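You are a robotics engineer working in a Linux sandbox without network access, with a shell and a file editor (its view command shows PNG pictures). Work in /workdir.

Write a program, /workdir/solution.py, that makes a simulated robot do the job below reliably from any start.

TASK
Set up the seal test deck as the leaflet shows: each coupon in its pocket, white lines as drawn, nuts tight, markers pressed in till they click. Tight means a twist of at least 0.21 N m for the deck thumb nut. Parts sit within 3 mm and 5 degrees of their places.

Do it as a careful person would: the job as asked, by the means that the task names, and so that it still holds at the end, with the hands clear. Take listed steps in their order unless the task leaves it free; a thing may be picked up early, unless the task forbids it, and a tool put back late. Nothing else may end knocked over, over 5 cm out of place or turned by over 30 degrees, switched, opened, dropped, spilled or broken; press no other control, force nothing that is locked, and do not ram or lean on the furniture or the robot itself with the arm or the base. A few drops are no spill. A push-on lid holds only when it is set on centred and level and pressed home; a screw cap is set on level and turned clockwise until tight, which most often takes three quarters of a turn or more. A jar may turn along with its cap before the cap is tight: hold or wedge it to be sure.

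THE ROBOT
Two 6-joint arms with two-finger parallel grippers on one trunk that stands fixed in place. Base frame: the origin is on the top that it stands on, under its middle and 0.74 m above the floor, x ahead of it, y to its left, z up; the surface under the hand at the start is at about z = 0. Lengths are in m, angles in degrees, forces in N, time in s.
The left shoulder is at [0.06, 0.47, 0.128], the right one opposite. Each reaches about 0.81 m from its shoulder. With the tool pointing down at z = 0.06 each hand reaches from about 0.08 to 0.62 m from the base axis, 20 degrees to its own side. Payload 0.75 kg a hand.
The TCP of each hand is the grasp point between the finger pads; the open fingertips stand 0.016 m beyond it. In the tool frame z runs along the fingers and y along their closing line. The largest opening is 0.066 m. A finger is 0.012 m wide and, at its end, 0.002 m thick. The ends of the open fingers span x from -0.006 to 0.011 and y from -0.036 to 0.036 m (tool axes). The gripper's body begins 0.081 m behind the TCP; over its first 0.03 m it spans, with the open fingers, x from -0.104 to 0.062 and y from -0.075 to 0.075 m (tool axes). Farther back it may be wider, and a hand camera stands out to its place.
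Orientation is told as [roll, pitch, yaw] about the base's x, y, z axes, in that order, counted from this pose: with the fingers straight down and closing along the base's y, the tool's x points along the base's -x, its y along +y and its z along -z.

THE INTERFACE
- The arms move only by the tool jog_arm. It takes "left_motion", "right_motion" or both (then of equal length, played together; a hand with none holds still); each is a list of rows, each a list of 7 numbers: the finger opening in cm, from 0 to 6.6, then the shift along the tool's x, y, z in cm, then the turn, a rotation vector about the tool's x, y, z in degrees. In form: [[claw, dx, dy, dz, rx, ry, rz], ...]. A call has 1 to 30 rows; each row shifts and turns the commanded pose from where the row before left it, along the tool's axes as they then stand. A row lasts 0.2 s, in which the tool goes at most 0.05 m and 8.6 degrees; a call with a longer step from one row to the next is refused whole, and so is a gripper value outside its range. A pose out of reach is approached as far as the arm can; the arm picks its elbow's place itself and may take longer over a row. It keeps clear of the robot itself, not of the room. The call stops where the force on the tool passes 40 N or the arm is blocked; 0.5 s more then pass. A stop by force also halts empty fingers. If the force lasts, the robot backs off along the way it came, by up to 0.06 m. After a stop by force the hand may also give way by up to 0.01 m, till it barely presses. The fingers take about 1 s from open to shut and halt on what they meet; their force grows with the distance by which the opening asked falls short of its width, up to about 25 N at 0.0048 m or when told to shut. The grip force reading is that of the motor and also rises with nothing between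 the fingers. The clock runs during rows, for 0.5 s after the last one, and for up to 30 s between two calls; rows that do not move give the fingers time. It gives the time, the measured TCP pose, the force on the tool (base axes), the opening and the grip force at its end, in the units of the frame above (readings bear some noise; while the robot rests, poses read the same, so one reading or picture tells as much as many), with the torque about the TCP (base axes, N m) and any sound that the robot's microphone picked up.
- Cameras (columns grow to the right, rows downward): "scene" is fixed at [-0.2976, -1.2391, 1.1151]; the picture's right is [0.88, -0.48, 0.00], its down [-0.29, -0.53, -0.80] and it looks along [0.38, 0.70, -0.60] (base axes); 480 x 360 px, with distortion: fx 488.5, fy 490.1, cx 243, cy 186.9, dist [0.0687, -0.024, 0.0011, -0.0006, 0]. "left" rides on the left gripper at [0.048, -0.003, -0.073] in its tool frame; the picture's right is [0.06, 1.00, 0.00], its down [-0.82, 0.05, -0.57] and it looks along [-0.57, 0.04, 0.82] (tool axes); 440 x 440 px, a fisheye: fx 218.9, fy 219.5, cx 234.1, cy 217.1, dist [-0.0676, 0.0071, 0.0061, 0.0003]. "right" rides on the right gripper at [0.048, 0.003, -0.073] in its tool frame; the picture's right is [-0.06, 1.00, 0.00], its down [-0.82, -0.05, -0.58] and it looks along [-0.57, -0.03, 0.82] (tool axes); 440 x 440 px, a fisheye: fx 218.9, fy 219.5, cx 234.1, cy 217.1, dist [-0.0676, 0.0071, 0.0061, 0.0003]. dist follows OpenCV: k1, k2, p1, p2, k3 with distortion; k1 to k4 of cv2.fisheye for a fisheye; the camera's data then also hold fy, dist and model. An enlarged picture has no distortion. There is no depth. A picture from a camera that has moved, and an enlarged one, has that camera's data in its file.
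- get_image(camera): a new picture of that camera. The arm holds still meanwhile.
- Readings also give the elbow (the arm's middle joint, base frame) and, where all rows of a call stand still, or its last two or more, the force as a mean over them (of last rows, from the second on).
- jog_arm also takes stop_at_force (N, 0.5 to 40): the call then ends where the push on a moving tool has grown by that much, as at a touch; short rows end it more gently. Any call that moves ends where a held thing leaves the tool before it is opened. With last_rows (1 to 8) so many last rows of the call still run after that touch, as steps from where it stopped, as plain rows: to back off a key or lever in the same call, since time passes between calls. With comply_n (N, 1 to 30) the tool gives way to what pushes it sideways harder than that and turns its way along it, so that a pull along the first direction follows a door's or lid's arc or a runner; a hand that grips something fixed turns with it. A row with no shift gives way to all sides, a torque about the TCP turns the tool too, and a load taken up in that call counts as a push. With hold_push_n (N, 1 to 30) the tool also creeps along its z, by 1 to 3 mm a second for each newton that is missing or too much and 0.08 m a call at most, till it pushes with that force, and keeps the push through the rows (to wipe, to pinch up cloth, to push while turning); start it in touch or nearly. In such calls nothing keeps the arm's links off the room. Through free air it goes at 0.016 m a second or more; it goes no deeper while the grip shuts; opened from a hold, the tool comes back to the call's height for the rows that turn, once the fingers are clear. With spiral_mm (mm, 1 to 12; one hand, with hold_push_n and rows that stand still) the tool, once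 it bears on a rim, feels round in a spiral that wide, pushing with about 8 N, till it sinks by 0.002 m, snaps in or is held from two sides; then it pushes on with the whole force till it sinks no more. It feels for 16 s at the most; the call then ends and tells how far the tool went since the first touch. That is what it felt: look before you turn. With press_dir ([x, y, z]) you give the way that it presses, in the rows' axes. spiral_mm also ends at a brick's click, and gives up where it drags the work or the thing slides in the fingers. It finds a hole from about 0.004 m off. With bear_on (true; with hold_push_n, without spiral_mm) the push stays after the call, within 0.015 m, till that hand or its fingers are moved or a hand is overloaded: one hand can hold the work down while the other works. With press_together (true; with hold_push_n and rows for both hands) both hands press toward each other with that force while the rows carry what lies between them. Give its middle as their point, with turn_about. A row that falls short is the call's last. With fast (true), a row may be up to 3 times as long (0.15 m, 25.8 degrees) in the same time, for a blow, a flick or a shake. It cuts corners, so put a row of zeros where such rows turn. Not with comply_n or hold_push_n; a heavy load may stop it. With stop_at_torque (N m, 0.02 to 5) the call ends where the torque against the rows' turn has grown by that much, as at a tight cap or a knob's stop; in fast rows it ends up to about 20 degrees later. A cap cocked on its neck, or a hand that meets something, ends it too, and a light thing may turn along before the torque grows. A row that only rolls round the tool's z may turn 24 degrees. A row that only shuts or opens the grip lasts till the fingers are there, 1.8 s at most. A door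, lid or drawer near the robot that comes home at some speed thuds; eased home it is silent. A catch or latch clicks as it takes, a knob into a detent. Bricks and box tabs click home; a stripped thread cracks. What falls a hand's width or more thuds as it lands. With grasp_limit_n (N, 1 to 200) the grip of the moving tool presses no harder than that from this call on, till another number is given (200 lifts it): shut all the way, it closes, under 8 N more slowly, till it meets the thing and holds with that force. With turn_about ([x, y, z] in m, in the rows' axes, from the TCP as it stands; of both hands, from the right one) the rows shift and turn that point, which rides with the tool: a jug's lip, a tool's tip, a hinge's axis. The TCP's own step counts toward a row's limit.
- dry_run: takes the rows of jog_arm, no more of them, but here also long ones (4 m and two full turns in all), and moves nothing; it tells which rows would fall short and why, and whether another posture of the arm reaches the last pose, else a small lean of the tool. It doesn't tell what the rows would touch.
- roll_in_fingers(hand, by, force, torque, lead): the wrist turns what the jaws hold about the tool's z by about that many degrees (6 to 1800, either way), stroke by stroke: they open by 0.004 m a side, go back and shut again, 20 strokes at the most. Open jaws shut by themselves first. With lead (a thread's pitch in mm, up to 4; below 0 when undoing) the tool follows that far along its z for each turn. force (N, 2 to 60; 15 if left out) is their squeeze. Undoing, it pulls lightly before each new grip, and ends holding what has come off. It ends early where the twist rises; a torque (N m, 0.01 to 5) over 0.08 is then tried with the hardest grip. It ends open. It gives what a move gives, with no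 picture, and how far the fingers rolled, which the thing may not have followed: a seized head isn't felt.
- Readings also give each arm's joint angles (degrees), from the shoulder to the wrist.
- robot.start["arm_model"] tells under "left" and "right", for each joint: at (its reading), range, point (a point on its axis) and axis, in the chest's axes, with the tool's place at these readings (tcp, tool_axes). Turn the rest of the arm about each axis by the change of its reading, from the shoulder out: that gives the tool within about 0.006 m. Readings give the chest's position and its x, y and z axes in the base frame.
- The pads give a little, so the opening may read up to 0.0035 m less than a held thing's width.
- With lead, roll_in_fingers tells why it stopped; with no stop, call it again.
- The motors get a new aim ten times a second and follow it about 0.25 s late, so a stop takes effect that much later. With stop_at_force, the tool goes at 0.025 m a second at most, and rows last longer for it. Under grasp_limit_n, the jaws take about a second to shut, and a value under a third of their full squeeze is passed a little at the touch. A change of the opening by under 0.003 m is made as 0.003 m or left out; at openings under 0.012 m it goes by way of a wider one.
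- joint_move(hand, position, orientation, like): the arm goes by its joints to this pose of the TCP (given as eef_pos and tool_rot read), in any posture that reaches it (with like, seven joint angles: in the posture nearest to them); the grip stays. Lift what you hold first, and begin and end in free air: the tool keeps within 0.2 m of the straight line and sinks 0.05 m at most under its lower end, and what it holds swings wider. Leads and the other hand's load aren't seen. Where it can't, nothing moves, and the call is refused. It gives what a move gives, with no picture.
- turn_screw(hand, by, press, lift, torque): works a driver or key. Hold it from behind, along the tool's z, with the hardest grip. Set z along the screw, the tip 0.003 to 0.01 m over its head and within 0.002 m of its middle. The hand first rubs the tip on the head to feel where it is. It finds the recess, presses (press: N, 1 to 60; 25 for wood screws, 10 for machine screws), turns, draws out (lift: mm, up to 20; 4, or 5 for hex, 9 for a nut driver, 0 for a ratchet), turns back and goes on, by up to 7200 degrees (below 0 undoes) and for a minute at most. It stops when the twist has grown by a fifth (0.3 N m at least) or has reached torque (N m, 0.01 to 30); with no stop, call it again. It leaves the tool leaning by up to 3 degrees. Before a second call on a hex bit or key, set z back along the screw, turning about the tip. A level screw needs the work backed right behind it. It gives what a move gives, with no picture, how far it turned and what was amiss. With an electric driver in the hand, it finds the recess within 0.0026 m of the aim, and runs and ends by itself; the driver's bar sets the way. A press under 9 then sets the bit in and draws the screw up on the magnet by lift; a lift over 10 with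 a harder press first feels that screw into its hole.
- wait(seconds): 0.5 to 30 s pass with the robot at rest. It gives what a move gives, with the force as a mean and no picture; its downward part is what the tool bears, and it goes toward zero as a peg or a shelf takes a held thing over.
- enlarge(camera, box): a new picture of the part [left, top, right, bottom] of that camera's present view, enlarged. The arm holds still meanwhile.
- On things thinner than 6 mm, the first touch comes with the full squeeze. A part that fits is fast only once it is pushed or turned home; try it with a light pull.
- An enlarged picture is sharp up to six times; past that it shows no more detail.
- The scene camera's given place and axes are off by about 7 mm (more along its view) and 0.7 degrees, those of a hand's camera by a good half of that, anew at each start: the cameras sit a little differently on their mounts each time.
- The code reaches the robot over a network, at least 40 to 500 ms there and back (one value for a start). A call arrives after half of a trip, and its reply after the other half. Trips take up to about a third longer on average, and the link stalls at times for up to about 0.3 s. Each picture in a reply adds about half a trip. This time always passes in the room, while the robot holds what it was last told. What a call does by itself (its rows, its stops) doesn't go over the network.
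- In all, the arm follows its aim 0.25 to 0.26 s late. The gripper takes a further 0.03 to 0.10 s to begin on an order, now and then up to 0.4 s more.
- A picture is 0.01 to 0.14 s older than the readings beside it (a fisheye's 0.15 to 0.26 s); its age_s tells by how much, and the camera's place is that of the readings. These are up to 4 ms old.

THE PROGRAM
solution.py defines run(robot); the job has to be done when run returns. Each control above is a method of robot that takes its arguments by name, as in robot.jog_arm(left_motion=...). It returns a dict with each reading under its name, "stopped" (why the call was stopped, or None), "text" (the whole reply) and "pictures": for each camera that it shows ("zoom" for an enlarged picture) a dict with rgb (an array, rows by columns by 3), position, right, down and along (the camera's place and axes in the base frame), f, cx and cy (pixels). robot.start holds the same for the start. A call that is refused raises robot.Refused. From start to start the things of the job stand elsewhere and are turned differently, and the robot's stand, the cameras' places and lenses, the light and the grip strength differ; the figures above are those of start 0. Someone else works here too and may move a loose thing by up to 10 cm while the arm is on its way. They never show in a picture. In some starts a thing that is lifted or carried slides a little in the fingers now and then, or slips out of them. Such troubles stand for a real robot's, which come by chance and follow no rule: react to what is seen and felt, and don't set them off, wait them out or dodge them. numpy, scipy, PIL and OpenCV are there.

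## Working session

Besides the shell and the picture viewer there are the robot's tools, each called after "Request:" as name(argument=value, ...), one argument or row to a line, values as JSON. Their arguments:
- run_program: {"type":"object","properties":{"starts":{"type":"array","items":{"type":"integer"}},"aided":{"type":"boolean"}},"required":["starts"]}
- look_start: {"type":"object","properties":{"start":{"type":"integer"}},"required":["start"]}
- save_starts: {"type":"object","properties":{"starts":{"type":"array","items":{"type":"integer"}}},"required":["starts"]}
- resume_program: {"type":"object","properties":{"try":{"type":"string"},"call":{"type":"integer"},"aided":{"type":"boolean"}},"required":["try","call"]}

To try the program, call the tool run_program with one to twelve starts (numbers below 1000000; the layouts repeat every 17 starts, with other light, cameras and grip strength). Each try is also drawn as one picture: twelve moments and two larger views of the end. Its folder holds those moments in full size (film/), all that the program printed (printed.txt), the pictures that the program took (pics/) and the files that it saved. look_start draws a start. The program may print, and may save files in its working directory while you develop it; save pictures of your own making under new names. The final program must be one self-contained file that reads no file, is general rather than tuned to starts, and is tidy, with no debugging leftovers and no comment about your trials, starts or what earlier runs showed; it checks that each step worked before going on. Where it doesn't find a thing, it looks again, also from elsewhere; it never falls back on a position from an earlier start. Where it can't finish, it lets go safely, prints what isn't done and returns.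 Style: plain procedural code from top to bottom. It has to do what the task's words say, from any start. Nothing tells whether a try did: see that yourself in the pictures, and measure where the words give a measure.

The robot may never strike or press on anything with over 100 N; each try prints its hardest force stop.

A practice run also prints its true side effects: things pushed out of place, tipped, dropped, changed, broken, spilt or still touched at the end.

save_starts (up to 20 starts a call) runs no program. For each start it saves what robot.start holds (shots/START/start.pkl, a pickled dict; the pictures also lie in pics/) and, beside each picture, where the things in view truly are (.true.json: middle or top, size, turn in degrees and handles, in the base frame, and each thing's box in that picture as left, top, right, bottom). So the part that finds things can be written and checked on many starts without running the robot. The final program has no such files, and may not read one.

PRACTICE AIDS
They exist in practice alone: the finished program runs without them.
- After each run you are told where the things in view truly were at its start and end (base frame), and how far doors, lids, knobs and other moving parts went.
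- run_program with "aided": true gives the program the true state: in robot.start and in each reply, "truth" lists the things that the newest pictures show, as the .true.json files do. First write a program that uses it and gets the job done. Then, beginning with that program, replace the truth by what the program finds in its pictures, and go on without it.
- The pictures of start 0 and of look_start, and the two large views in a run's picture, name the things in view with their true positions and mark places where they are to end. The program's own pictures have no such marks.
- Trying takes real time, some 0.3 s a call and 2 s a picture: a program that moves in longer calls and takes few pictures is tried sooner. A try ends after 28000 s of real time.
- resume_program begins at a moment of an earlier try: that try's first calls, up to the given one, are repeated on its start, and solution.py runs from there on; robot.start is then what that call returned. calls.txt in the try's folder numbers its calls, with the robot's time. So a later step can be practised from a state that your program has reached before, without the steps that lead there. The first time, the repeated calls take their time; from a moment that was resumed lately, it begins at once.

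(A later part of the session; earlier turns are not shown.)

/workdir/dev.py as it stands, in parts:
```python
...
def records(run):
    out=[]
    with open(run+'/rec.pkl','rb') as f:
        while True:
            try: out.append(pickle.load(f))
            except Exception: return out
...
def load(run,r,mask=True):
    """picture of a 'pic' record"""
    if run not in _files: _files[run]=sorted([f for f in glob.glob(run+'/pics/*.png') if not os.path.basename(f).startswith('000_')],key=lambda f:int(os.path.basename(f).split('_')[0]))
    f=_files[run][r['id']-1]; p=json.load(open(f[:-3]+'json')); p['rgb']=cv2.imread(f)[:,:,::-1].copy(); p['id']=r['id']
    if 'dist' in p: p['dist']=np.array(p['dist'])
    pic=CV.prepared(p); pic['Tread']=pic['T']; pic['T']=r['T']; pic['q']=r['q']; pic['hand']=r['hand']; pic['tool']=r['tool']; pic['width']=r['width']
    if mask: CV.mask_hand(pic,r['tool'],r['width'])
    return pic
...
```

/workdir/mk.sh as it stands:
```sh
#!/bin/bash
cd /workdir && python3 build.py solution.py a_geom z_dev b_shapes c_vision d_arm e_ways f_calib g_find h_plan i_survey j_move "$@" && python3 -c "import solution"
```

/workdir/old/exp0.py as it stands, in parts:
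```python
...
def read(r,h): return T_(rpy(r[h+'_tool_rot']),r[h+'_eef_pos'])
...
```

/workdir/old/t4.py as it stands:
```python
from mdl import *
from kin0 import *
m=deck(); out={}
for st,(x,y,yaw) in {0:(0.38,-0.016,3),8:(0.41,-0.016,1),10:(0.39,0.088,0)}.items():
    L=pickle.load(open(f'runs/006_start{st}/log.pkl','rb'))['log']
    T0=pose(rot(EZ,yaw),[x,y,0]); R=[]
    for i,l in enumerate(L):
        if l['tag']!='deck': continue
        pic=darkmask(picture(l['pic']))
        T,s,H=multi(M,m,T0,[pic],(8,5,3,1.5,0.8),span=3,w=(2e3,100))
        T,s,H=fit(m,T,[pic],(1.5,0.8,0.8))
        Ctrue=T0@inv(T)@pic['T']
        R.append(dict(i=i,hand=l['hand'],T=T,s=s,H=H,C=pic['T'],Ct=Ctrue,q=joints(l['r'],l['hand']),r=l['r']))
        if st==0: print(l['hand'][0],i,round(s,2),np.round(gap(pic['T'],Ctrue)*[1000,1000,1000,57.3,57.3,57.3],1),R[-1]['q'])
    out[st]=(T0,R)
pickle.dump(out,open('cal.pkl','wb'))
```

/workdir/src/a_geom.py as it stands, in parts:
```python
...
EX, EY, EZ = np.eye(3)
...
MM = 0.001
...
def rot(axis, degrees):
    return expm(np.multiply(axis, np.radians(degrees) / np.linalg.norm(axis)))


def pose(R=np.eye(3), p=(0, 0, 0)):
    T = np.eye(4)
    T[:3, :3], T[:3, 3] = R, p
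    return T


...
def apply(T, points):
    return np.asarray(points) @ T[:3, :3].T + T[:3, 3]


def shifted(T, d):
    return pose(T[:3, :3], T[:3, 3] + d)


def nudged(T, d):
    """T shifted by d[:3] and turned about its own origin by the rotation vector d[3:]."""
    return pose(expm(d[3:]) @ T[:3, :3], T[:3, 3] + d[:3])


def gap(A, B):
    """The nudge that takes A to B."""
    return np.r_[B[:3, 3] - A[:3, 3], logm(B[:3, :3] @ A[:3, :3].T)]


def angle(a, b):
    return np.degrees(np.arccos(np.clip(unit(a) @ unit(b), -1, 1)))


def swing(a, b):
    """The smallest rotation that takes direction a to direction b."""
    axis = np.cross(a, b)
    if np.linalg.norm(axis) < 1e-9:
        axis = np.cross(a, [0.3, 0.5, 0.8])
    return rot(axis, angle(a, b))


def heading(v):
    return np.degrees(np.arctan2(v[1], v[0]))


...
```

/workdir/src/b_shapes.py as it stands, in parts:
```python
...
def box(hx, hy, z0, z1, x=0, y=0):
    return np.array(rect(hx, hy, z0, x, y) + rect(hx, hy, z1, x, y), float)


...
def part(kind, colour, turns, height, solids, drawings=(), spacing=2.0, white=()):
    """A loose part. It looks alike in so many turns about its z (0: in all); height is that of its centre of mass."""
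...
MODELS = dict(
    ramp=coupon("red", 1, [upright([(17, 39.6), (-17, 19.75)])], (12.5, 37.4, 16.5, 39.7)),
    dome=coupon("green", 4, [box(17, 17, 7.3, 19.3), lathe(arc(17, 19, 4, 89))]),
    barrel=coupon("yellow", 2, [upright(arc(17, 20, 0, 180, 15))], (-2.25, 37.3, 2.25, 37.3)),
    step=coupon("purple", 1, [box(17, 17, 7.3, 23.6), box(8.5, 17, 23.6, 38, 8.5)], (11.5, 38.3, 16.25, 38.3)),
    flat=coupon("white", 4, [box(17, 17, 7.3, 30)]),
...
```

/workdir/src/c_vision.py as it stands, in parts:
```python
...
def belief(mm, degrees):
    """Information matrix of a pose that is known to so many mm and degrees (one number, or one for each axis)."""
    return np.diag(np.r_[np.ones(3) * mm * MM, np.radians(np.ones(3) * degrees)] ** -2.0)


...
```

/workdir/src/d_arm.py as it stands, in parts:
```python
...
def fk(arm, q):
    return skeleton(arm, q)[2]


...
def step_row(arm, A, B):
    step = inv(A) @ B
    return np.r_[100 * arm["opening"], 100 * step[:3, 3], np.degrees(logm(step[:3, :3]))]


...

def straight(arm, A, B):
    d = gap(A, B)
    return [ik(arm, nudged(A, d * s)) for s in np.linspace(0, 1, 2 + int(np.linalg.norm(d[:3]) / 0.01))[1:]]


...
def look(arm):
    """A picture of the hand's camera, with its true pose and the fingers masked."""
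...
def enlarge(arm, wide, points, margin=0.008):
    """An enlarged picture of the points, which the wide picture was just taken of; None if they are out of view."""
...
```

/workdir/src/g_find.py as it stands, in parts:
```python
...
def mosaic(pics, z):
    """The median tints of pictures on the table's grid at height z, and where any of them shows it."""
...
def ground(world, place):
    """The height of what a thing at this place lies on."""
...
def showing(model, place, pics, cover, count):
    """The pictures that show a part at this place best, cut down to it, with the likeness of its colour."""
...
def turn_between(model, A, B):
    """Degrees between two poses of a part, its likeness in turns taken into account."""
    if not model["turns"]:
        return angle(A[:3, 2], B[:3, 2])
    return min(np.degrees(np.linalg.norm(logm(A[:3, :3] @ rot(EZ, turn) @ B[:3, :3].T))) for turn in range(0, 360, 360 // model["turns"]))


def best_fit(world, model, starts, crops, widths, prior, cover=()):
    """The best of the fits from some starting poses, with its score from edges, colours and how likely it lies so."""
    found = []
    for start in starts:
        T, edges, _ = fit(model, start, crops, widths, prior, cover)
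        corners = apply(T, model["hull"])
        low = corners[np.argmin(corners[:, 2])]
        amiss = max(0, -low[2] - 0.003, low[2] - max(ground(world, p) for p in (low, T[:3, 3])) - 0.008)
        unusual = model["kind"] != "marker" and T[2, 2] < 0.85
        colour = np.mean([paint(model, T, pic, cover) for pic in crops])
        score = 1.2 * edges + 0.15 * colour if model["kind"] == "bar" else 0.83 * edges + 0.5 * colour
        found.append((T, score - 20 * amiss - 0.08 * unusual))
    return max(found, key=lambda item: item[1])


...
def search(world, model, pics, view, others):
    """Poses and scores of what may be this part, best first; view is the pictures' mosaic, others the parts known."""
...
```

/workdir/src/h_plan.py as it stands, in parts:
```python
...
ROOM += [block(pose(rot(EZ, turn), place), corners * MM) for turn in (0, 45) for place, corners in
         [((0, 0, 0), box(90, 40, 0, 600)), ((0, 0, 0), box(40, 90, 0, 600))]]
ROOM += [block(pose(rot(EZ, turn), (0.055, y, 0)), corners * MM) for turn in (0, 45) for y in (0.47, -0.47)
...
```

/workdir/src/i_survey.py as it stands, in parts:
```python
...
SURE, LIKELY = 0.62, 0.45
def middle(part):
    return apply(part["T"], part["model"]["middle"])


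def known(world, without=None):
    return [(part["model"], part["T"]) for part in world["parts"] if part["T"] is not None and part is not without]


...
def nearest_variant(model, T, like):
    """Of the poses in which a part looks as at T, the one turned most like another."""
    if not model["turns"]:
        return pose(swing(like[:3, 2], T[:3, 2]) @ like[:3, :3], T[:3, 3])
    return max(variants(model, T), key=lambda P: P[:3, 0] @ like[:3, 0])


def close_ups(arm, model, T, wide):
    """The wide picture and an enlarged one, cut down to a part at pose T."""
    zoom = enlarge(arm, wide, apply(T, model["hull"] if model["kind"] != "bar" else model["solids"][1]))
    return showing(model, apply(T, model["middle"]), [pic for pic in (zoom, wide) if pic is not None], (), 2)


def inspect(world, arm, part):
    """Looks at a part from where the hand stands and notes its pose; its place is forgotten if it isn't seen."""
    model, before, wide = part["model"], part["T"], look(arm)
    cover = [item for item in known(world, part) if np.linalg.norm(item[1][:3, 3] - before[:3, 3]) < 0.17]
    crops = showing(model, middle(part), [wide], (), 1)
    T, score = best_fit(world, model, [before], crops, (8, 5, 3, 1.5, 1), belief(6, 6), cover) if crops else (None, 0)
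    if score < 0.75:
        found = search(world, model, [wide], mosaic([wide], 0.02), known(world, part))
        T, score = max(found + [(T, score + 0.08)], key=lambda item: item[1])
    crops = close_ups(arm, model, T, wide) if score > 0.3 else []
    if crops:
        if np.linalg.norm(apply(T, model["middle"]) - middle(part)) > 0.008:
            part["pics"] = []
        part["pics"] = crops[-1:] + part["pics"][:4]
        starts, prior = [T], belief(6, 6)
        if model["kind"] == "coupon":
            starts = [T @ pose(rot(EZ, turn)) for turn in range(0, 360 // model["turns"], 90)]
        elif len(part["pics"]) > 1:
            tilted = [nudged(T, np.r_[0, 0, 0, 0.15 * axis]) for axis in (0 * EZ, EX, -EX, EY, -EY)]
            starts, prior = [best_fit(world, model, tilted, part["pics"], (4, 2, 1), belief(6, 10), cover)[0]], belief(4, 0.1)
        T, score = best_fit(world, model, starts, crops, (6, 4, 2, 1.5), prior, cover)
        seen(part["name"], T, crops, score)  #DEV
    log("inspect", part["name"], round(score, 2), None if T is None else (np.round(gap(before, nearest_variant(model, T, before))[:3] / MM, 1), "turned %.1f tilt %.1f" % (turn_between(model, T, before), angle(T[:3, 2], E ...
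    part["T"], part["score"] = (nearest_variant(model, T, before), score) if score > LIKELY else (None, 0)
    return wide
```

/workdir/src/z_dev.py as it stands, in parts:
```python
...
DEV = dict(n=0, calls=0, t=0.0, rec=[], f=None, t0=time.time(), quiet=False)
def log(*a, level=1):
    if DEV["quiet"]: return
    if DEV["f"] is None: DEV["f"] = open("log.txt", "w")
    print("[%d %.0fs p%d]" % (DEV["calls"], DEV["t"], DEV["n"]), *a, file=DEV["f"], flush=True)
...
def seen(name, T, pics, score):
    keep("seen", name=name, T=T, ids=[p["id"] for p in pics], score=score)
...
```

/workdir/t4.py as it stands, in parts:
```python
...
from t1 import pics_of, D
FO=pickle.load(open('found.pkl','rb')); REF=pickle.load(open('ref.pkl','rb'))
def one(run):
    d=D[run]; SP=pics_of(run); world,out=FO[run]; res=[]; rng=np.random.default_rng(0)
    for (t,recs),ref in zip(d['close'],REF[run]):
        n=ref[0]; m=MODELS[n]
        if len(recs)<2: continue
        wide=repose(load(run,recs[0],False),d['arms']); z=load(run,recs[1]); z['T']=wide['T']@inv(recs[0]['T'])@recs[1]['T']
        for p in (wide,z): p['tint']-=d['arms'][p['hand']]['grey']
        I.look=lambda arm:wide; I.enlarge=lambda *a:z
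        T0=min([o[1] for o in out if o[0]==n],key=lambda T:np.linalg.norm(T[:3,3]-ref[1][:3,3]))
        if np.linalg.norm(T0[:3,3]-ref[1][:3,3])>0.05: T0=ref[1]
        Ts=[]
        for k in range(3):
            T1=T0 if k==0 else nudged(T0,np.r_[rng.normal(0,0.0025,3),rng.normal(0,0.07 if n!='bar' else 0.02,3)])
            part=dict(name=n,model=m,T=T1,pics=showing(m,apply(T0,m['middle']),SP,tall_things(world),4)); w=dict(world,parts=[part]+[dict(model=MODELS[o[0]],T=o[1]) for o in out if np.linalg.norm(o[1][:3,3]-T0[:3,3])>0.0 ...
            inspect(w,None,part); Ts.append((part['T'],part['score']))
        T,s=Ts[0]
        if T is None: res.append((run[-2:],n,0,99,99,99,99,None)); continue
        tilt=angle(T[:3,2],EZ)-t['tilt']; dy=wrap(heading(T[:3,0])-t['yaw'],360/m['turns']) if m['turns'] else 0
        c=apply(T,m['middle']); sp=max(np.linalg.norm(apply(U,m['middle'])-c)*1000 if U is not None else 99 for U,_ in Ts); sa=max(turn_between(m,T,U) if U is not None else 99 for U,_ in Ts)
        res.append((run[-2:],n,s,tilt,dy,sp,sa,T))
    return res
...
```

```bash
cd /workdir && export OMP_NUM_THREADS=1 OPENBLAS_NUM_THREADS=1 && grep -l dry_run runs/*/calls.txt; cat > /tmp/a.py <<'E'
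import sys; sys.path.insert(0,'/workdir')
from data import *
import g_find as G
for run in glob.glob('runs/*'):
    if os.path.exists(run+'/rec.pkl'):
        try: R=[r for r in records(run) if r['kind']=='call' and r['name']=='dry_run']
        except Exception: continue
        if R:
            seen_=set()
            for r in R:
                k=r['reply']['text'][:40]
                if k not in seen_ and len(seen_)<4: seen_.add(k); print(run,list(r['reply'].keys())[:6],repr(r['reply']['text'][:500]))
res=pickle.load(open('t4.pkl','rb')); FO=pickle.load(open('found.pkl','rb'))
W={r[-2:]:FO[r][0] for r in FO}
for n in MODELS:
    o=[]
    for r in res:
        if r[1]==n and r[7] is not None:
            T=r[7]; c=apply(T,MODELS[n]['hull']); low=c[np.argmin(c[:,2])]
            tilt=angle(T[:3,2],EZ)
            z=T[2,3] if tilt<10 else low[2]
            o.append(round(1000*(z-G.ground(W[r[0]],low if tilt>=10 else T[:3,3])),1))
    print(n,o)
E
python3 /tmp/a.py
```

```text
runs/004_start0/calls.txt
runs/007_start17/calls.txt
runs/007_start25/calls.txt
runs/009_start18/calls.txt
runs/009_start19/calls.txt
runs/009_start20/calls.txt
runs/009_start21/calls.txt
runs/009_start22/calls.txt
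runs/009_start23/calls.txt
runs/009_start24/calls.txt
runs/009_start26/calls.txt
runs/009_start27/calls.txt
runs/009_start28/calls.txt
runs/009_start29/calls.txt
runs/009_start30/calls.txt
runs/010_start31/calls.txt
runs/010_start32/calls.txt
runs/010_start33/calls.txt
runs/009_start23 ['stopped', 'text', 'every row is in reach', 'truth'] 'every row is in reach'
runs/009_start23 ['stopped', 'text', 'left hand would fall short', 'truth'] "left hand would fall short: row 6 (row 6: the arm would meet the robot's body; short by 0.035 m and 12.0 degrees; no clear posture reaches the last pose from here; it does with the tool turned by [-27.0, 14.0, -1.0] degrees about the base axes)"
runs/009_start23 ['stopped', 'text', 'right hand would fall short', 'truth'] "right hand would fall short: row 6 (row 6: the arm would meet the robot's body; short by 0.003 m and 0.0 degrees; no clear posture reaches the last pose from here; it does with the tool turned by [-10.0, 11.0, 2.0] degrees about the base axes)"
runs/009_start26 ['stopped', 'text', 'left hand would fall short', 'truth'] "left hand would fall short: row 6 (row 6: the arm would meet the robot's body; short by 0.009 m and 4.0 degrees; no clear posture reaches the last pose from here; it does with the tool turned by [-14.0, 6.0, -2.0] degrees about the base axes)"
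runs/009_start26 ['stopped', 'text', 'every row is in reach', 'truth'] 'every row is in reach'
runs/009_start26 ['stopped', 'text', 'right hand would fall short', 'truth'] "right hand would fall short: row 5, 6 (row 5: the arm would meet the robot's body; short by 0.041 m and 21.0 degrees; no clear posture reaches the last pose from here)"
runs/009_start26 ['stopped', 'text', 'right hand would fall short', 'truth'] "right hand would fall short: row 6 (row 6: the arm would meet the robot's body; short by 0.021 m and 2.0 degrees; no clear posture reaches the last pose from here; it does with the tool turned by [-4.0, 14.0, 2.0] degrees about the base axes)"
runs/009_start24 ['stopped', 'text', 'every row is in reach', 'truth'] 'every row is in reach'
runs/009_start24 ['stopped', 'text', 'left hand would fall short', 'truth'] "left hand would fall short: row 6 (row 6: the arm would meet the robot's body; short by 0.044 m and 4.0 degrees; no clear posture reaches the last pose from here; it does with the tool turned by [-8.0, 13.0, 0.0] degrees about the base axes)"
runs/009_start24 ['stopped', 'text', 'left hand would fall short', 'truth'] "left hand would fall short: row 5, 6 (row 5: the arm would meet the robot's body; short by 0.004 m and 1.0 degrees; no clear posture reaches the last pose from here)"
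runs/009_start24 ['stopped', 'text', 'right hand would fall short', 'truth'] "right hand would fall short: row 6 (row 6: the arm would meet the robot's body; short by 0.037 m and 5.0 degrees; no clear posture reaches the last pose from here; it does with the tool turned by [-6.0, 14.0, 0.0] degrees about the base axes)"
runs/007_start25 ['stopped', 'text', 'left hand would fall short', 'truth'] "left hand would fall short: row 4, 5, 6 (row 4: the arm would meet the robot's body; short by 0.057 m and 28.0 degrees; no clear posture reaches the last pose from here)"
runs/007_start25 ['stopped', 'text', 'left hand would fall short', 'truth'] "left hand would fall short: row 6 (row 6: the arm would meet the robot's body; short by 0.031 m and 12.0 degrees; no clear posture reaches the last pose from here; it does with the tool turned by [-7.0, 12.0, 7.0] degrees about the base axes)"
runs/007_start25 ['stopped', 'text', 'every row is in reach', 'truth'] 'every row is in reach'
runs/007_start25 ['stopped', 'text', 'left hand would fall short', 'truth'] "left hand would fall short: row 5, 6 (row 5: the arm would meet the robot's body; short by 0.004 m and 0.0 degrees; no clear posture reaches the last pose from here; it does with the tool turned by [-22.0, 20.0, 2.0] degrees about the base axes)"
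runs/010_start32 ['stopped', 'text', 'every row is in reach', 'truth'] 'every row is in reach'
runs/010_start32 ['stopped', 'text', 'left hand would fall short', 'truth'] "left hand would fall short: row 6 (row 6: the arm would meet the robot's body; short by 0.011 m and 2.0 degrees; no clear posture reaches the last pose from here; it does with the tool turned by [-15.0, 2.0, 0.0] degrees about the base axes)"
runs/010_start32 ['stopped', 'text', 'left hand would fall short', 'truth'] "left hand would fall short: row 5, 6 (row 5: the arm would meet the robot's body; short by 0.009 m and 2.0 degrees; no clear posture reaches the last pose from here)"
runs/010_start32 ['stopped', 'text', 'right hand would fall short', 'truth'] "right hand would fall short: row 6 (row 6: the arm would meet the robot's body; short by 0.018 m and 10.0 degrees; no clear posture reaches the last pose from here; it does with the tool turned by [-10.0, 9.0, -6.0] degrees about the base axes)"
runs/009_start18 ['stopped', 'text', 'left hand would fall short', 'truth'] "left hand would fall short: row 6 (row 6: the arm would meet the robot's body; short by 0.013 m and 0.0 degrees; no clear posture reaches the last pose from here)"
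runs/009_start18 ['stopped', 'text', 'every row is in reach', 'truth'] 'every row is in reach'
runs/009_start18 ['stopped', 'text', 'right hand would fall short', 'truth'] "right hand would fall short: row 6 (row 6: the arm would meet the robot's body; short by 0.046 m and 3.0 degrees; no clear posture reaches the last pose from here; it does with the tool turned by [-3.0, 15.0, 0.0] degrees about the base axes)"
runs/009_start18 ['stopped', 'text', 'right hand would fall short', 'truth'] "right hand would fall short: row 5, 6 (row 5: the arm would meet the robot's body; short by 0.003 m and 2.0 degrees; no clear posture reaches the last pose from here)"
runs/007_start17 ['stopped', 'text', 'every row is in reach', 'truth'] 'every row is in reach'
runs/007_start17 ['stopped', 'text', 'left hand would fall short', 'truth'] "left hand would fall short: row 3, 4, 5, 6 (row 3: the arm would meet the robot's body; short by 0.012 m and 7.0 degrees; no clear posture reaches the last pose from here)"
runs/007_start17 ['stopped', 'text', 'left hand would fall short', 'truth'] "left hand would fall short: row 6 (row 6: the arm would meet the robot's body; short by 0.025 m and 6.0 degrees; no clear posture reaches the last pose from here; it does with the tool turned by [-1.0, 12.0, -9.0] degrees about the base axes)"
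runs/007_start17 ['stopped', 'text', 'left hand would fall short', 'truth'] "left hand would fall short: row 4, 5, 6 (row 4: the arm would meet the robot's body; short by 0.027 m and 13.0 degrees; no clear posture reaches the last pose from here)"
runs/009_start27 ['stopped', 'text', 'left hand would fall short', 'truth'] "left hand would fall short: row 6 (row 6: the arm would meet the robot's body; short by 0.013 m and 12.0 degrees; no clear posture reaches the last pose from here; it does with the tool turned by [-3.0, 14.0, -5.0] degrees about the base axes)"
runs/009_start27 ['stopped', 'text', 'every row is in reach', 'truth'] 'every row is in reach'
runs/009_start27 ['stopped', 'text', 'right hand would fall short', 'truth'] "right hand would fall short: row 6 (row 6: the arm would meet the robot's body; short by 0.023 m and 7.0 degrees; no clear posture reaches the last pose from here; it does with the tool turned by [-17.0, 25.0, 4.0] degrees about the base axes)"
runs/009_start29 ['stopped', 'text', 'left hand would fall short', 'truth'] "left hand would fall short: row 6 (row 6: the arm would meet the robot's body; short by 0.009 m and 6.0 degrees; no clear posture reaches the last pose from here; it does with the tool turned by [-2.0, 11.0, -10.0] degrees about the base axes)"
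runs/009_start29 ['stopped', 'text', 'every row is in reach', 'truth'] 'every row is in reach'
runs/009_start29 ['stopped', 'text', 'left hand would fall short', 'truth'] "left hand would fall short: row 5, 6 (row 5: the arm would meet the robot's body; short by 0.007 m and 4.0 degrees; no clear posture reaches the last pose from here)"
runs/009_start29 ['stopped', 'text', 'right hand would fall short', 'truth'] "right hand would fall short: row 6 (row 6: the arm would meet the robot's body; short by 0.023 m and 10.0 degrees; no clear posture reaches the last pose from here; it does with the tool turned by [11.0, 10.0, 3.0] degrees about the base axes)"
runs/009_start19 ['stopped', 'text', 'left hand would fall short', 'truth'] "left hand would fall short: row 5, 6 (row 5: the arm would meet the robot's body; short by 0.008 m and 1.0 degrees; no clear posture reaches the last pose from here)"
runs/009_start19 ['stopped', 'text', 'left hand would fall short', 'truth'] "left hand would fall short: row 6 (row 6: the arm would meet the robot's body; short by 0.04 m and 7.0 degrees; no clear posture reaches the last pose from here; it does with the tool turned by [1.0, 15.0, 2.0] degrees about the base axes)"
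runs/009_start19 ['stopped', 'text', 'every row is in reach', 'truth'] 'every row is in reach'
runs/009_start19 ['stopped', 'text', 'right hand would fall short', 'truth'] "right hand would fall short: row 5, 6 (row 5: the arm would meet the robot's body; short by 0.004 m and 1.0 degrees; no clear posture reaches the last pose from here)"
runs/010_start33 ['stopped', 'text', 'left hand would fall short', 'truth'] "left hand would fall short: row 6 (row 6: the arm would meet the robot's body; short by 0.005 m and 0.0 degrees; no clear posture reaches the last pose from here; it does with the tool turned by [-14.0, 6.0, -2.0] degrees about the base axes)"
runs/010_start33 ['stopped', 'text', 'left hand would fall short', 'truth'] "left hand would fall short: row 5, 6 (row 5: the arm would meet the robot's body; short by 0.005 m and 2.0 degrees; no clear posture reaches the last pose from here)"
runs/010_start33 ['stopped', 'text', 'every row is in reach', 'truth'] 'every row is in reach'
runs/010_start33 ['stopped', 'text', 'right hand would fall short', 'truth'] "right hand would fall short: row 6 (row 6: the arm would meet the robot's body; short by 0.037 m and 25.0 degrees; no clear posture reaches the last pose from here)"
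runs/009_start28 ['stopped', 'text', 'left hand would fall short', 'truth'] "left hand would fall short: row 6 (row 6: the arm would meet the robot's body; short by 0.037 m and 20.0 degrees; no clear posture reaches the last pose from here)"
runs/009_start28 ['stopped', 'text', 'every row is in reach', 'truth'] 'every row is in reach'
runs/009_start28 ['stopped', 'text', 'left hand would fall short', 'truth'] "left hand would fall short: row 5, 6 (row 5: the arm would meet the robot's body; short by 0.008 m and 4.0 degrees; no clear posture reaches the last pose from here)"
runs/009_start28 ['stopped', 'text', 'right hand would fall short', 'truth'] "right hand would fall short: row 6 (row 6: the arm would meet the robot's body; short by 0.036 m and 7.0 degrees; no clear posture reaches the last pose from here)"
runs/009_start21 ['stopped', 'text', 'every row is in reach', 'truth'] 'every row is in reach'
runs/009_start21 ['stopped', 'text', 'left hand would fall short', 'truth'] "left hand would fall short: row 6 (row 6: the arm would meet the robot's body; short by 0.038 m and 3.0 degrees; no clear posture reaches the last pose from here)"
runs/009_start21 ['stopped', 'text', 'left hand would fall short', 'truth'] "left hand would fall short: row 5, 6 (row 5: the arm would meet the robot's body; short by 0.006 m and 1.0 degrees; no clear posture reaches the last pose from here)"
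runs/009_start21 ['stopped', 'text', 'right hand would fall short', 'truth'] "right hand would fall short: row 6 (row 6: the arm would meet the robot's body; short by 0.007 m and 2.0 degrees; no clear posture reaches the last pose from here; it does with the tool turned by [-9.0, 12.0, 0.0] degrees about the base axes)"
runs/009_start20 ['stopped', 'text', 'every row is in reach', 'truth'] 'every row is in reach'
runs/009_start20 ['stopped', 'text', 'left hand would fall short', 'truth'] "left hand would fall short: row 6 (row 6: the arm would meet the robot's body; short by 0.011 m and 1.0 degrees; no clear posture reaches the last pose from here; it does with the tool turned by [-6.0, 14.0, 0.0] degrees about the base axes)"
runs/009_start20 ['stopped', 'text', 'left hand would fall short', 'truth'] "left hand would fall short: row 5, 6 (row 5: the arm would meet the robot's body; short by 0.015 m and 4.0 degrees; no clear posture reaches the last pose from here)"
runs/009_start20 ['stopped', 'text', 'right hand would fall short', 'truth'] "right hand would fall short: row 6 (row 6: the arm would meet the robot's body; short by 0.015 m and 9.0 degrees; no clear posture reaches the last pose from here)"
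runs/009_start30 ['stopped', 'text', 'every row is in reach', 'truth'] 'every row is in reach'
runs/009_start30 ['stopped', 'text', 'left hand would fall short', 'truth'] "left hand would fall short: row 6 (row 6: the arm would meet the robot's body; short by 0.006 m and 4.0 degrees; no clear posture reaches the last pose from here; it does with the tool turned by [10.0, 11.0, -1.0] degrees about the base axes)"
runs/009_start30 ['stopped', 'text', 'left hand would fall short', 'truth'] "left hand would fall short: row 5, 6 (row 5: the arm would meet the robot's body; short by 0.009 m and 5.0 degrees; no clear posture reaches the last pose from here)"
runs/009_start30 ['stopped', 'text', 'right hand would fall short', 'truth'] "right hand would fall short: row 6 (row 6: the arm would meet the robot's body; short by 0.027 m and 1.0 degrees; no clear posture reaches the last pose from here; it does with the tool turned by [-4.0, 14.0, 0.0] degrees about the base axes)"
runs/010_start31 ['stopped', 'text', 'every row is in reach', 'truth'] 'every row is in reach'
runs/010_start31 ['stopped', 'text', 'left hand would fall short', 'truth'] "left hand would fall short: row 6 (row 6: the arm would meet the robot's body; short by 0.006 m and 1.0 degrees; no clear posture reaches the last pose from here; it does with the tool turned by [-5.0, 11.0, -9.0] degrees about the base axes)"
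runs/010_start31 ['stopped', 'text', 'right hand would fall short', 'truth'] "right hand would fall short: row 6 (row 6: the arm would meet the robot's body; short by 0.023 m and 8.0 degrees; no clear posture reaches the last pose from here)"
runs/009_start22 ['stopped', 'text', 'every row is in reach', 'truth'] 'every row is in reach'
runs/009_start22 ['stopped', 'text', 'left hand would fall short', 'truth'] "left hand would fall short: row 6 (row 6: the arm would meet the robot's body; short by 0.017 m and 10.0 degrees; no clear posture reaches the last pose from here; it does with the tool turned by [8.0, 9.0, -9.0] degrees about the base axes)"
runs/009_start22 ['stopped', 'text', 'left hand would fall short', 'truth'] "left hand would fall short: row 5, 6 (row 5: the arm would meet the robot's body; short by 0.011 m and 6.0 degrees; no clear posture reaches the last pose from here)"
runs/009_start22 ['stopped', 'text', 'right hand would fall short', 'truth'] "right hand would fall short: row 6 (row 6: the arm would meet the robot's body; short by 0.035 m and 4.0 degrees; no clear posture reaches the last pose from here; it does with the tool turned by [0.0, 15.0, 0.0] degrees about the base axes)"
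ramp [np.float64(-1.5), np.float64(-3.0), np.float64(-2.4), np.float64(-3.3), np.float64(-2.9), np.float64(-1.2), np.float64(-0.7), np.float64(-4.1), np.float64(-4.4), np.float64(-1.9), np.float64(-2.5), np.float64(-2.9), np.float64(-4.3), np.float64(-0.7), np.float64(-2.0), np.float64(-2.0)]
dome [np.float64(-5.1), np.float64(-2.4), np.float64(-2.5), np.float64(-2.8), np.float64(-4.0), np.float64(-5.3), np.float64(-2.7), np.float64(-2.1), np.float64(-5.4), np.float64(-4.7), np.float64(-1.9), np.float64(-4.8), np.float64(-2.5), np.float64(-1.7), np.float64(-2.5), np.float64(-4.5), np.float64(-1.3)]
barrel [np.float64(-3.3), np.float64(-3.4), np.float64(-3.0), np.float64(-3.2), np.float64(-2.0), np.float64(-1.6), np.float64(-2.3), np.float64(-3.0), np.float64(-0.7), np.float64(-2.8), np.float64(-2.1), np.float64(-2.0), np.float64(-2.9), np.float64(-4.7), np.float64(-1.9), np.float64(-2.2), np.float64(-2.8)]
step [np.float64(-4.8), np.float64(-3.6), np.float64(-3.9), np.float64(-1.7), np.float64(-4.1), np.float64(-2.6), np.float64(-3.0), np.float64(-2.9), np.float64(-6.0), np.float64(-3.3), np.float64(-2.5), np.float64(-4.7), np.float64(-2.3), np.float64(-2.3), np.float64(-3.2), np.float64(-3.6), np.float64(1.4)]
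flat [np.float64(-3.0), np.float64(-3.6), np.float64(-1.5), np.float64(-1.9), np.float64(-2.0), np.float64(-0.2), np.float64(1.0), np.float64(-4.6), np.float64(0.5), np.float64(-3.0), np.float64(-1.9), np.float64(-1.6), np.float64(-2.2), np.float64(-1.5), np.float64(2.5), np.float64(-1.7), np.float64(-2.5)]
groove [np.float64(-2.5), np.float64(-0.8), np.float64(-3.0), np.float64(-2.3), np.float64(-3.4), np.float64(-4.5), np.float64(-2.9), np.float64(-1.8), np.float64(2.5), np.float64(-3.6), np.float64(-2.1), np.float64(-2.9), np.float64(-2.6), np.float64(3.2), np.float64(-2.0), np.float64(1.4), np.float64(-2.8)]
ridge [np.float64(-2.2), np.float64(0.1), np.float64(-2.1), np.float64(-1.1), np.float64(-2.1), np.float64(-3.6), np.float64(-0.6), np.float64(-2.1), np.float64(-5.0), np.float64(-1.1), np.float64(-2.6), np.float64(-3.7), np.float64(-2.3), np.float64(4.3), np.float64(-1.9), np.float64(-3.4), np.float64(-2.1)]
cone [np.float64(-2.5), np.float64(-1.4), np.float64(-3.3), np.float64(2.2), np.float64(-0.5), np.float64(-0.6), np.float64(-3.4), np.float64(-3.3), np.float64(0.3), np.float64(-2.9), np.float64(-2.2), np.float64(-1.7), np.float64(-3.6), np.float64(-4.6), np.float64(-6.1), np.float64(-3.3), np.float64(-2.2)]
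nut [np.float64(-1.0), np.float64(-1.2), np.float64(-0.2), np.float64(-0.0), np.float64(-1.4), np.float64(-1.2), np.float64(-0.7), np.float64(-1.8), np.float64(-1.3), np.float64(0.6), np.float64(-2.2), np.float64(-1.1), np.float64(-0.3), np.float64(-1.4), np.float64(-0.8), np.float64(-3.1), np.float64(-2.0), np.float64(-2.9), np.float64(0.4), np.float64(-1.0), np.float64(0.1), np.float64(-1.2), np.float64(-1.0), np.float64(-3.5), np.float64(-1.1), np.float64(-3.7), np.float64(-0.5), np.float64(0.7), np.float64(-1.5), np.float64(-2.0), np.float64(-0.5), np.float64(-0.1), np.float64(-1.2), np.float64(-1.2)]
marker [np.float64(-3.7), np.float64(-3.7), np.float64(1.8), np.float64(-2.1), np.float64(-4.2), np.float64(-3.2), np.float64(-5.1), np.float64(-4.0), np.float64(-4.2), np.float64(-3.8), np.float64(-5.2), np.float64(-1.5), np.float64(-4.1), np.float64(-8.0), np.float64(-0.2), np.float64(-5.1), np.float64(-2.8), np.float64(1.8), np.float64(-5.1), np.float64(-8.6), np.float64(-3.7), np.float64(-3.8), np.float64(-4.6), np.float64(-5.5), np.float64(-4.8), np.float64(-6.5), np.float64(-5.1), np.float64(-4.4), np.float64(-10.2), np.float64(-6.8), np.float64(-3.6), np.float64(-6.0), np.float64(-4.4), np.float64(-3.3)]
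bar [np.float64(6.6), np.float64(-10.5), np.float64(3.9), np.float64(7.5), np.float64(5.5), np.float64(3.6), np.float64(5.7), np.float64(5.9), np.float64(3.2), np.float64(6.3), np.float64(-1.2), np.float64(4.7), np.float64(4.1), np.float64(6.6), np.float64(-4.3), np.float64(3.5), np.float64(7.4)]
```

```bash
cd /workdir && python3 - <<'E'
import re
def sub(f,a,b,c=1):
    s=open('src/'+f).read(); assert s.count(a)>=1,(f,a); open('src/'+f,'w').write(s.replace(a,b) if c==0 else s.replace(a,b,c))
sub('g_find.py','-low[2] - 0.003, low[2]','-low[2] - 0.005, low[2]')
sub('h_plan.py','[((0, 0, 0), box(90, 40, 0, 600)), ((0, 0, 0), box(40, 90, 0, 600))]]','[((0, 0, 0), box(100, 42, 0, 600)), ((0, 0, 0), box(42, 100, 0, 600))]]')
sub('d_arm.py','''def straight(arm, A, B):''','''def passable(arm, way):
    """Whether the arm can go through these true joint angles without meeting the robot."""
    poses = [fk(arm, arm["q"] + arm["slack"])] + [fk(arm, q - arm["offsets"]) for q in way]
    rows = [step_row(arm, A, B).tolist() for A, B in zip(poses, poses[1:])]
    return "fall short" not in arm["robot"].dry_run(**{arm["hand"] + "_motion": rows})["text"]


def straight(arm, A, B):''')
s=open('src/i_survey.py').read()
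s=s[:s.index('def close_ups(')]+'''def close_ups(arm, model, T, wide):
    """Enlarged pictures of a part at pose T, then the wide one that was just taken."""
    regions = [model["hull"]] if model["kind"] != "bar" else [model["solids"][1]] + [box(17, 17, 0, 12, x) * MM for x in (140, -140)]
    return [pic for pic in [enlarge(arm, wide, apply(T, points), 0.01) for points in regions] if pic is not None] + [wide]


def at_rest(world, model, T):
    """A round part's pose tipped into its nearest way of lying, if it is near that and its support is level; else None."""
    down = -T[2, :3]
    rest = min([rot(EZ, heading(down) - heading(rest)) @ rest for rest in model["rests"]], key=lambda rest: angle(rest, down))
    centre = apply(T, model["middle"])
    T = pose(swing(T[:3, :3] @ rest, -EZ), centre) @ shifted(T, -centre)
    corners = apply(T, model["hull"])
    floors = {ground(world, p) for p in corners[corners[:, 2] < corners[:, 2].min() + 0.001][::3]}
    return T if angle(rest, down) < 17 and len(floors) == 1 and corners[:, 2].min() < floors.pop() + 0.004 else None


def neighbours(world, place, radius, without=None):
    return [(model, T) for model, T in known(world, without) if np.linalg.norm(T[:3, 3] - place) < radius]


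def inspect(world, arm, part):
    """Looks at a part from where the hand stands and notes its pose; its place is forgotten if it isn't seen."""
    model, before, pics = part["model"], part["T"], [look(arm)]
    cover = neighbours(world, before[:3, 3], 0.17, part)
    crops = showing(model, middle(part), pics, (), 1)
    T, score = best_fit(world, model, [before], crops, (8, 5, 3, 1.5, 1), belief(6, 6), cover) if crops else (None, 0)
    if score < 0.75:
        found = search(world, model, pics, mosaic(pics, 0.02), known(world, part))
        T, score = max(found + [(T, score + 0.08)], key=lambda item: item[1])
    if score > 0.3:
        pics = close_ups(arm, model, T, pics[0])
        crops = showing(model, apply(T, model["middle"]), pics, (), 4)
    if score > 0.3 and crops:
        if np.linalg.norm(apply(T, model["middle"]) - middle(part)) > 0.008:
            part["pics"] = []
        part["pics"] = crops[-1:] + part["pics"][:4]
        T, score = refine(world, part, T, crops, cover)
        seen(part["name"], T, crops, score)  #DEV
    log("inspect", part["name"], round(score, 2), None if T is None else (np.round(gap(before, nearest_variant(model, T, before))[:3] / MM, 1).tolist(), "turned %.1f tilt %.1f" % (turn_between(model, T, before), angle(T[:3, 2], EZ))))  #DEV
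    part["T"], part["score"] = (nearest_variant(model, T, before), score) if score > LIKELY else (None, 0)
    return pics


def refine(world, part, T, crops, cover):
    """A part's pose and score from close pictures. Its tilt is taken from all views of it, or from how it must lie."""
    model = part["model"]
    if model["kind"] == "coupon":
        starts = [T @ pose(rot(EZ, turn)) for turn in range(0, 360 // model["turns"], 90)]
        return best_fit(world, model, starts, crops, (6, 4, 2, 1.5), belief(6, 6), cover)
    if model["kind"] == "bar":
        starts = [T] + [pose(rot(EZ, heading(T[:3, 0])) @ rot(EX, roll), T[:3, 3]) for roll in (0, 10, -10, 20, -20)]
        T = best_fit(world, model, starts, crops + part["pics"][1:], (5, 3, 2, 1), belief(6, 6), cover)[0]
        return best_fit(world, model, [T], crops, (3, 2, 1.5), belief(3, 1), cover)
    starts = [nudged(T, np.r_[0, 0, 0, 0.15 * axis]) for axis in (0 * EZ, EX, -EX, EY, -EY)]
    T = best_fit(world, model, starts, part["pics"], (4, 2, 1), belief(6, 10), cover)[0]
    T, score = best_fit(world, model, [T], crops, (6, 4, 2, 1.5), belief(4, 0.3), cover)
    lying = None if part["done"] else at_rest(world, model, T)
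    if lying is not None:
        lying, rest_score = best_fit(world, model, [lying], crops, (4, 2, 1.5), belief(4, (0.05, 0.05, 3)), cover)
        if rest_score > score - 0.12:
            return lying, rest_score
    return T, score
'''
open('src/i_survey.py','w').write(s)
sub('t4.py' if 0 else '../t4.py',"part=dict(name=n,model=m,T=T1,","part=dict(name=n,model=m,T=T1,done=False,")
sub('../t4.py',"I.enlarge=lambda *a:z","I.enlarge=lambda a,w,p,g:(z if n!='bar' or np.ptp(p[:,2])>0.03 else None)")
E
export OMP_NUM_THREADS=1 OPENBLAS_NUM_THREADS=1; time python3 t4.py | cut -c1-330
```

```text
   ramp score min 1.04 med 1.12  tilt rms 0.5 yaw rms 0.6 spread mm 0.0 deg 0.0 []
   dome score min 0.95 med 1.01  tilt rms 1.3 yaw rms 0.5 spread mm 0.1 deg 0.1 []
 barrel score min 1.03 med 1.08  tilt rms 0.5 yaw rms 0.5 spread mm 0.0 deg 0.0 []
   step score min 1.00 med 1.06  tilt rms 0.6 yaw rms 0.7 spread mm 0.1 deg 0.1 []
   flat score min 0.83 med 1.05  tilt rms 0.5 yaw rms 0.7 spread mm 0.1 deg 0.1 []
 groove score min 0.95 med 1.05  tilt rms 0.6 yaw rms 0.6 spread mm 0.0 deg 0.0 []
  ridge score min 0.96 med 1.02  tilt rms 0.4 yaw rms 0.5 spread mm 0.0 deg 0.0 []
   cone score min 0.83 med 1.05  tilt rms 0.8 yaw rms 0.5 spread mm 0.1 deg 0.1 []
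    nut score min 0.86 med 1.06  tilt rms 1.9 yaw rms 0.0 spread mm 0.1 deg 0.2 [('30', 1.0, -69.0, 0.0, 0.0, 0.0)]
 marker score min 0.78 med 0.96  tilt rms 2.2 yaw rms 0.0 spread mm 1.2 deg 1.5 [('18', 1.0, -3.6, 0.0, 4.0, 6.3), ('20', 0.9, -1.3, 0.0, 4.0, 4.6), ('25', 0.8, -5.5, 0.0, 0.9, 2.4), ('29', 0.9, 11.1, 0.0, 0.2, 2.8), ('31', 1.0, -0.4, 0.0, 3.8, 0.4)]
    bar score min 0.71 med 0.85  tilt rms 1.5 yaw rms 0.5 spread mm 0.4 deg 0.5 []
real	1m26.070s
user	2m39.614s
sys	0m1.016s
```

```bash
cd /workdir && cat v6.py | head -20; export OMP_NUM_THREADS=1 OPENBLAS_NUM_THREADS=1; python3 v6.py 30:nut 29:marker 25:marker
```

```text
from data import *
from t1 import pics_of, D
res=pickle.load(open('t4.pkl','rb')); ims=[]; lab=[]
for a in sys.argv[1:]:
    s,n=a.split(':'); run=[r for r in RUNS if r[-2:]==s][0]; d=D[run]
    rs=[r for r in res if r[0]==s and r[1]==n]; cl=[c for c in d['close'] if short(c[0]['name'])==n and len(c[1])>1]
    k=int(np.argmax([max(abs(r[3]),r[6]) for r in rs])); r=rs[k]; t,recs=cl[k]
    wide=repose(load(run,recs[0],False),d['arms']); z=load(run,recs[1]); z['T']=wide['T']@inv(recs[0]['T'])@recs[1]['T']
    ims+=[overlay(p,[(MODELS[n],r[7])],370/max(p['free'].shape)) for p in ((wide,z) if n=='bar' else (z,))]
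mont(ims,4,'v/a.png')
```

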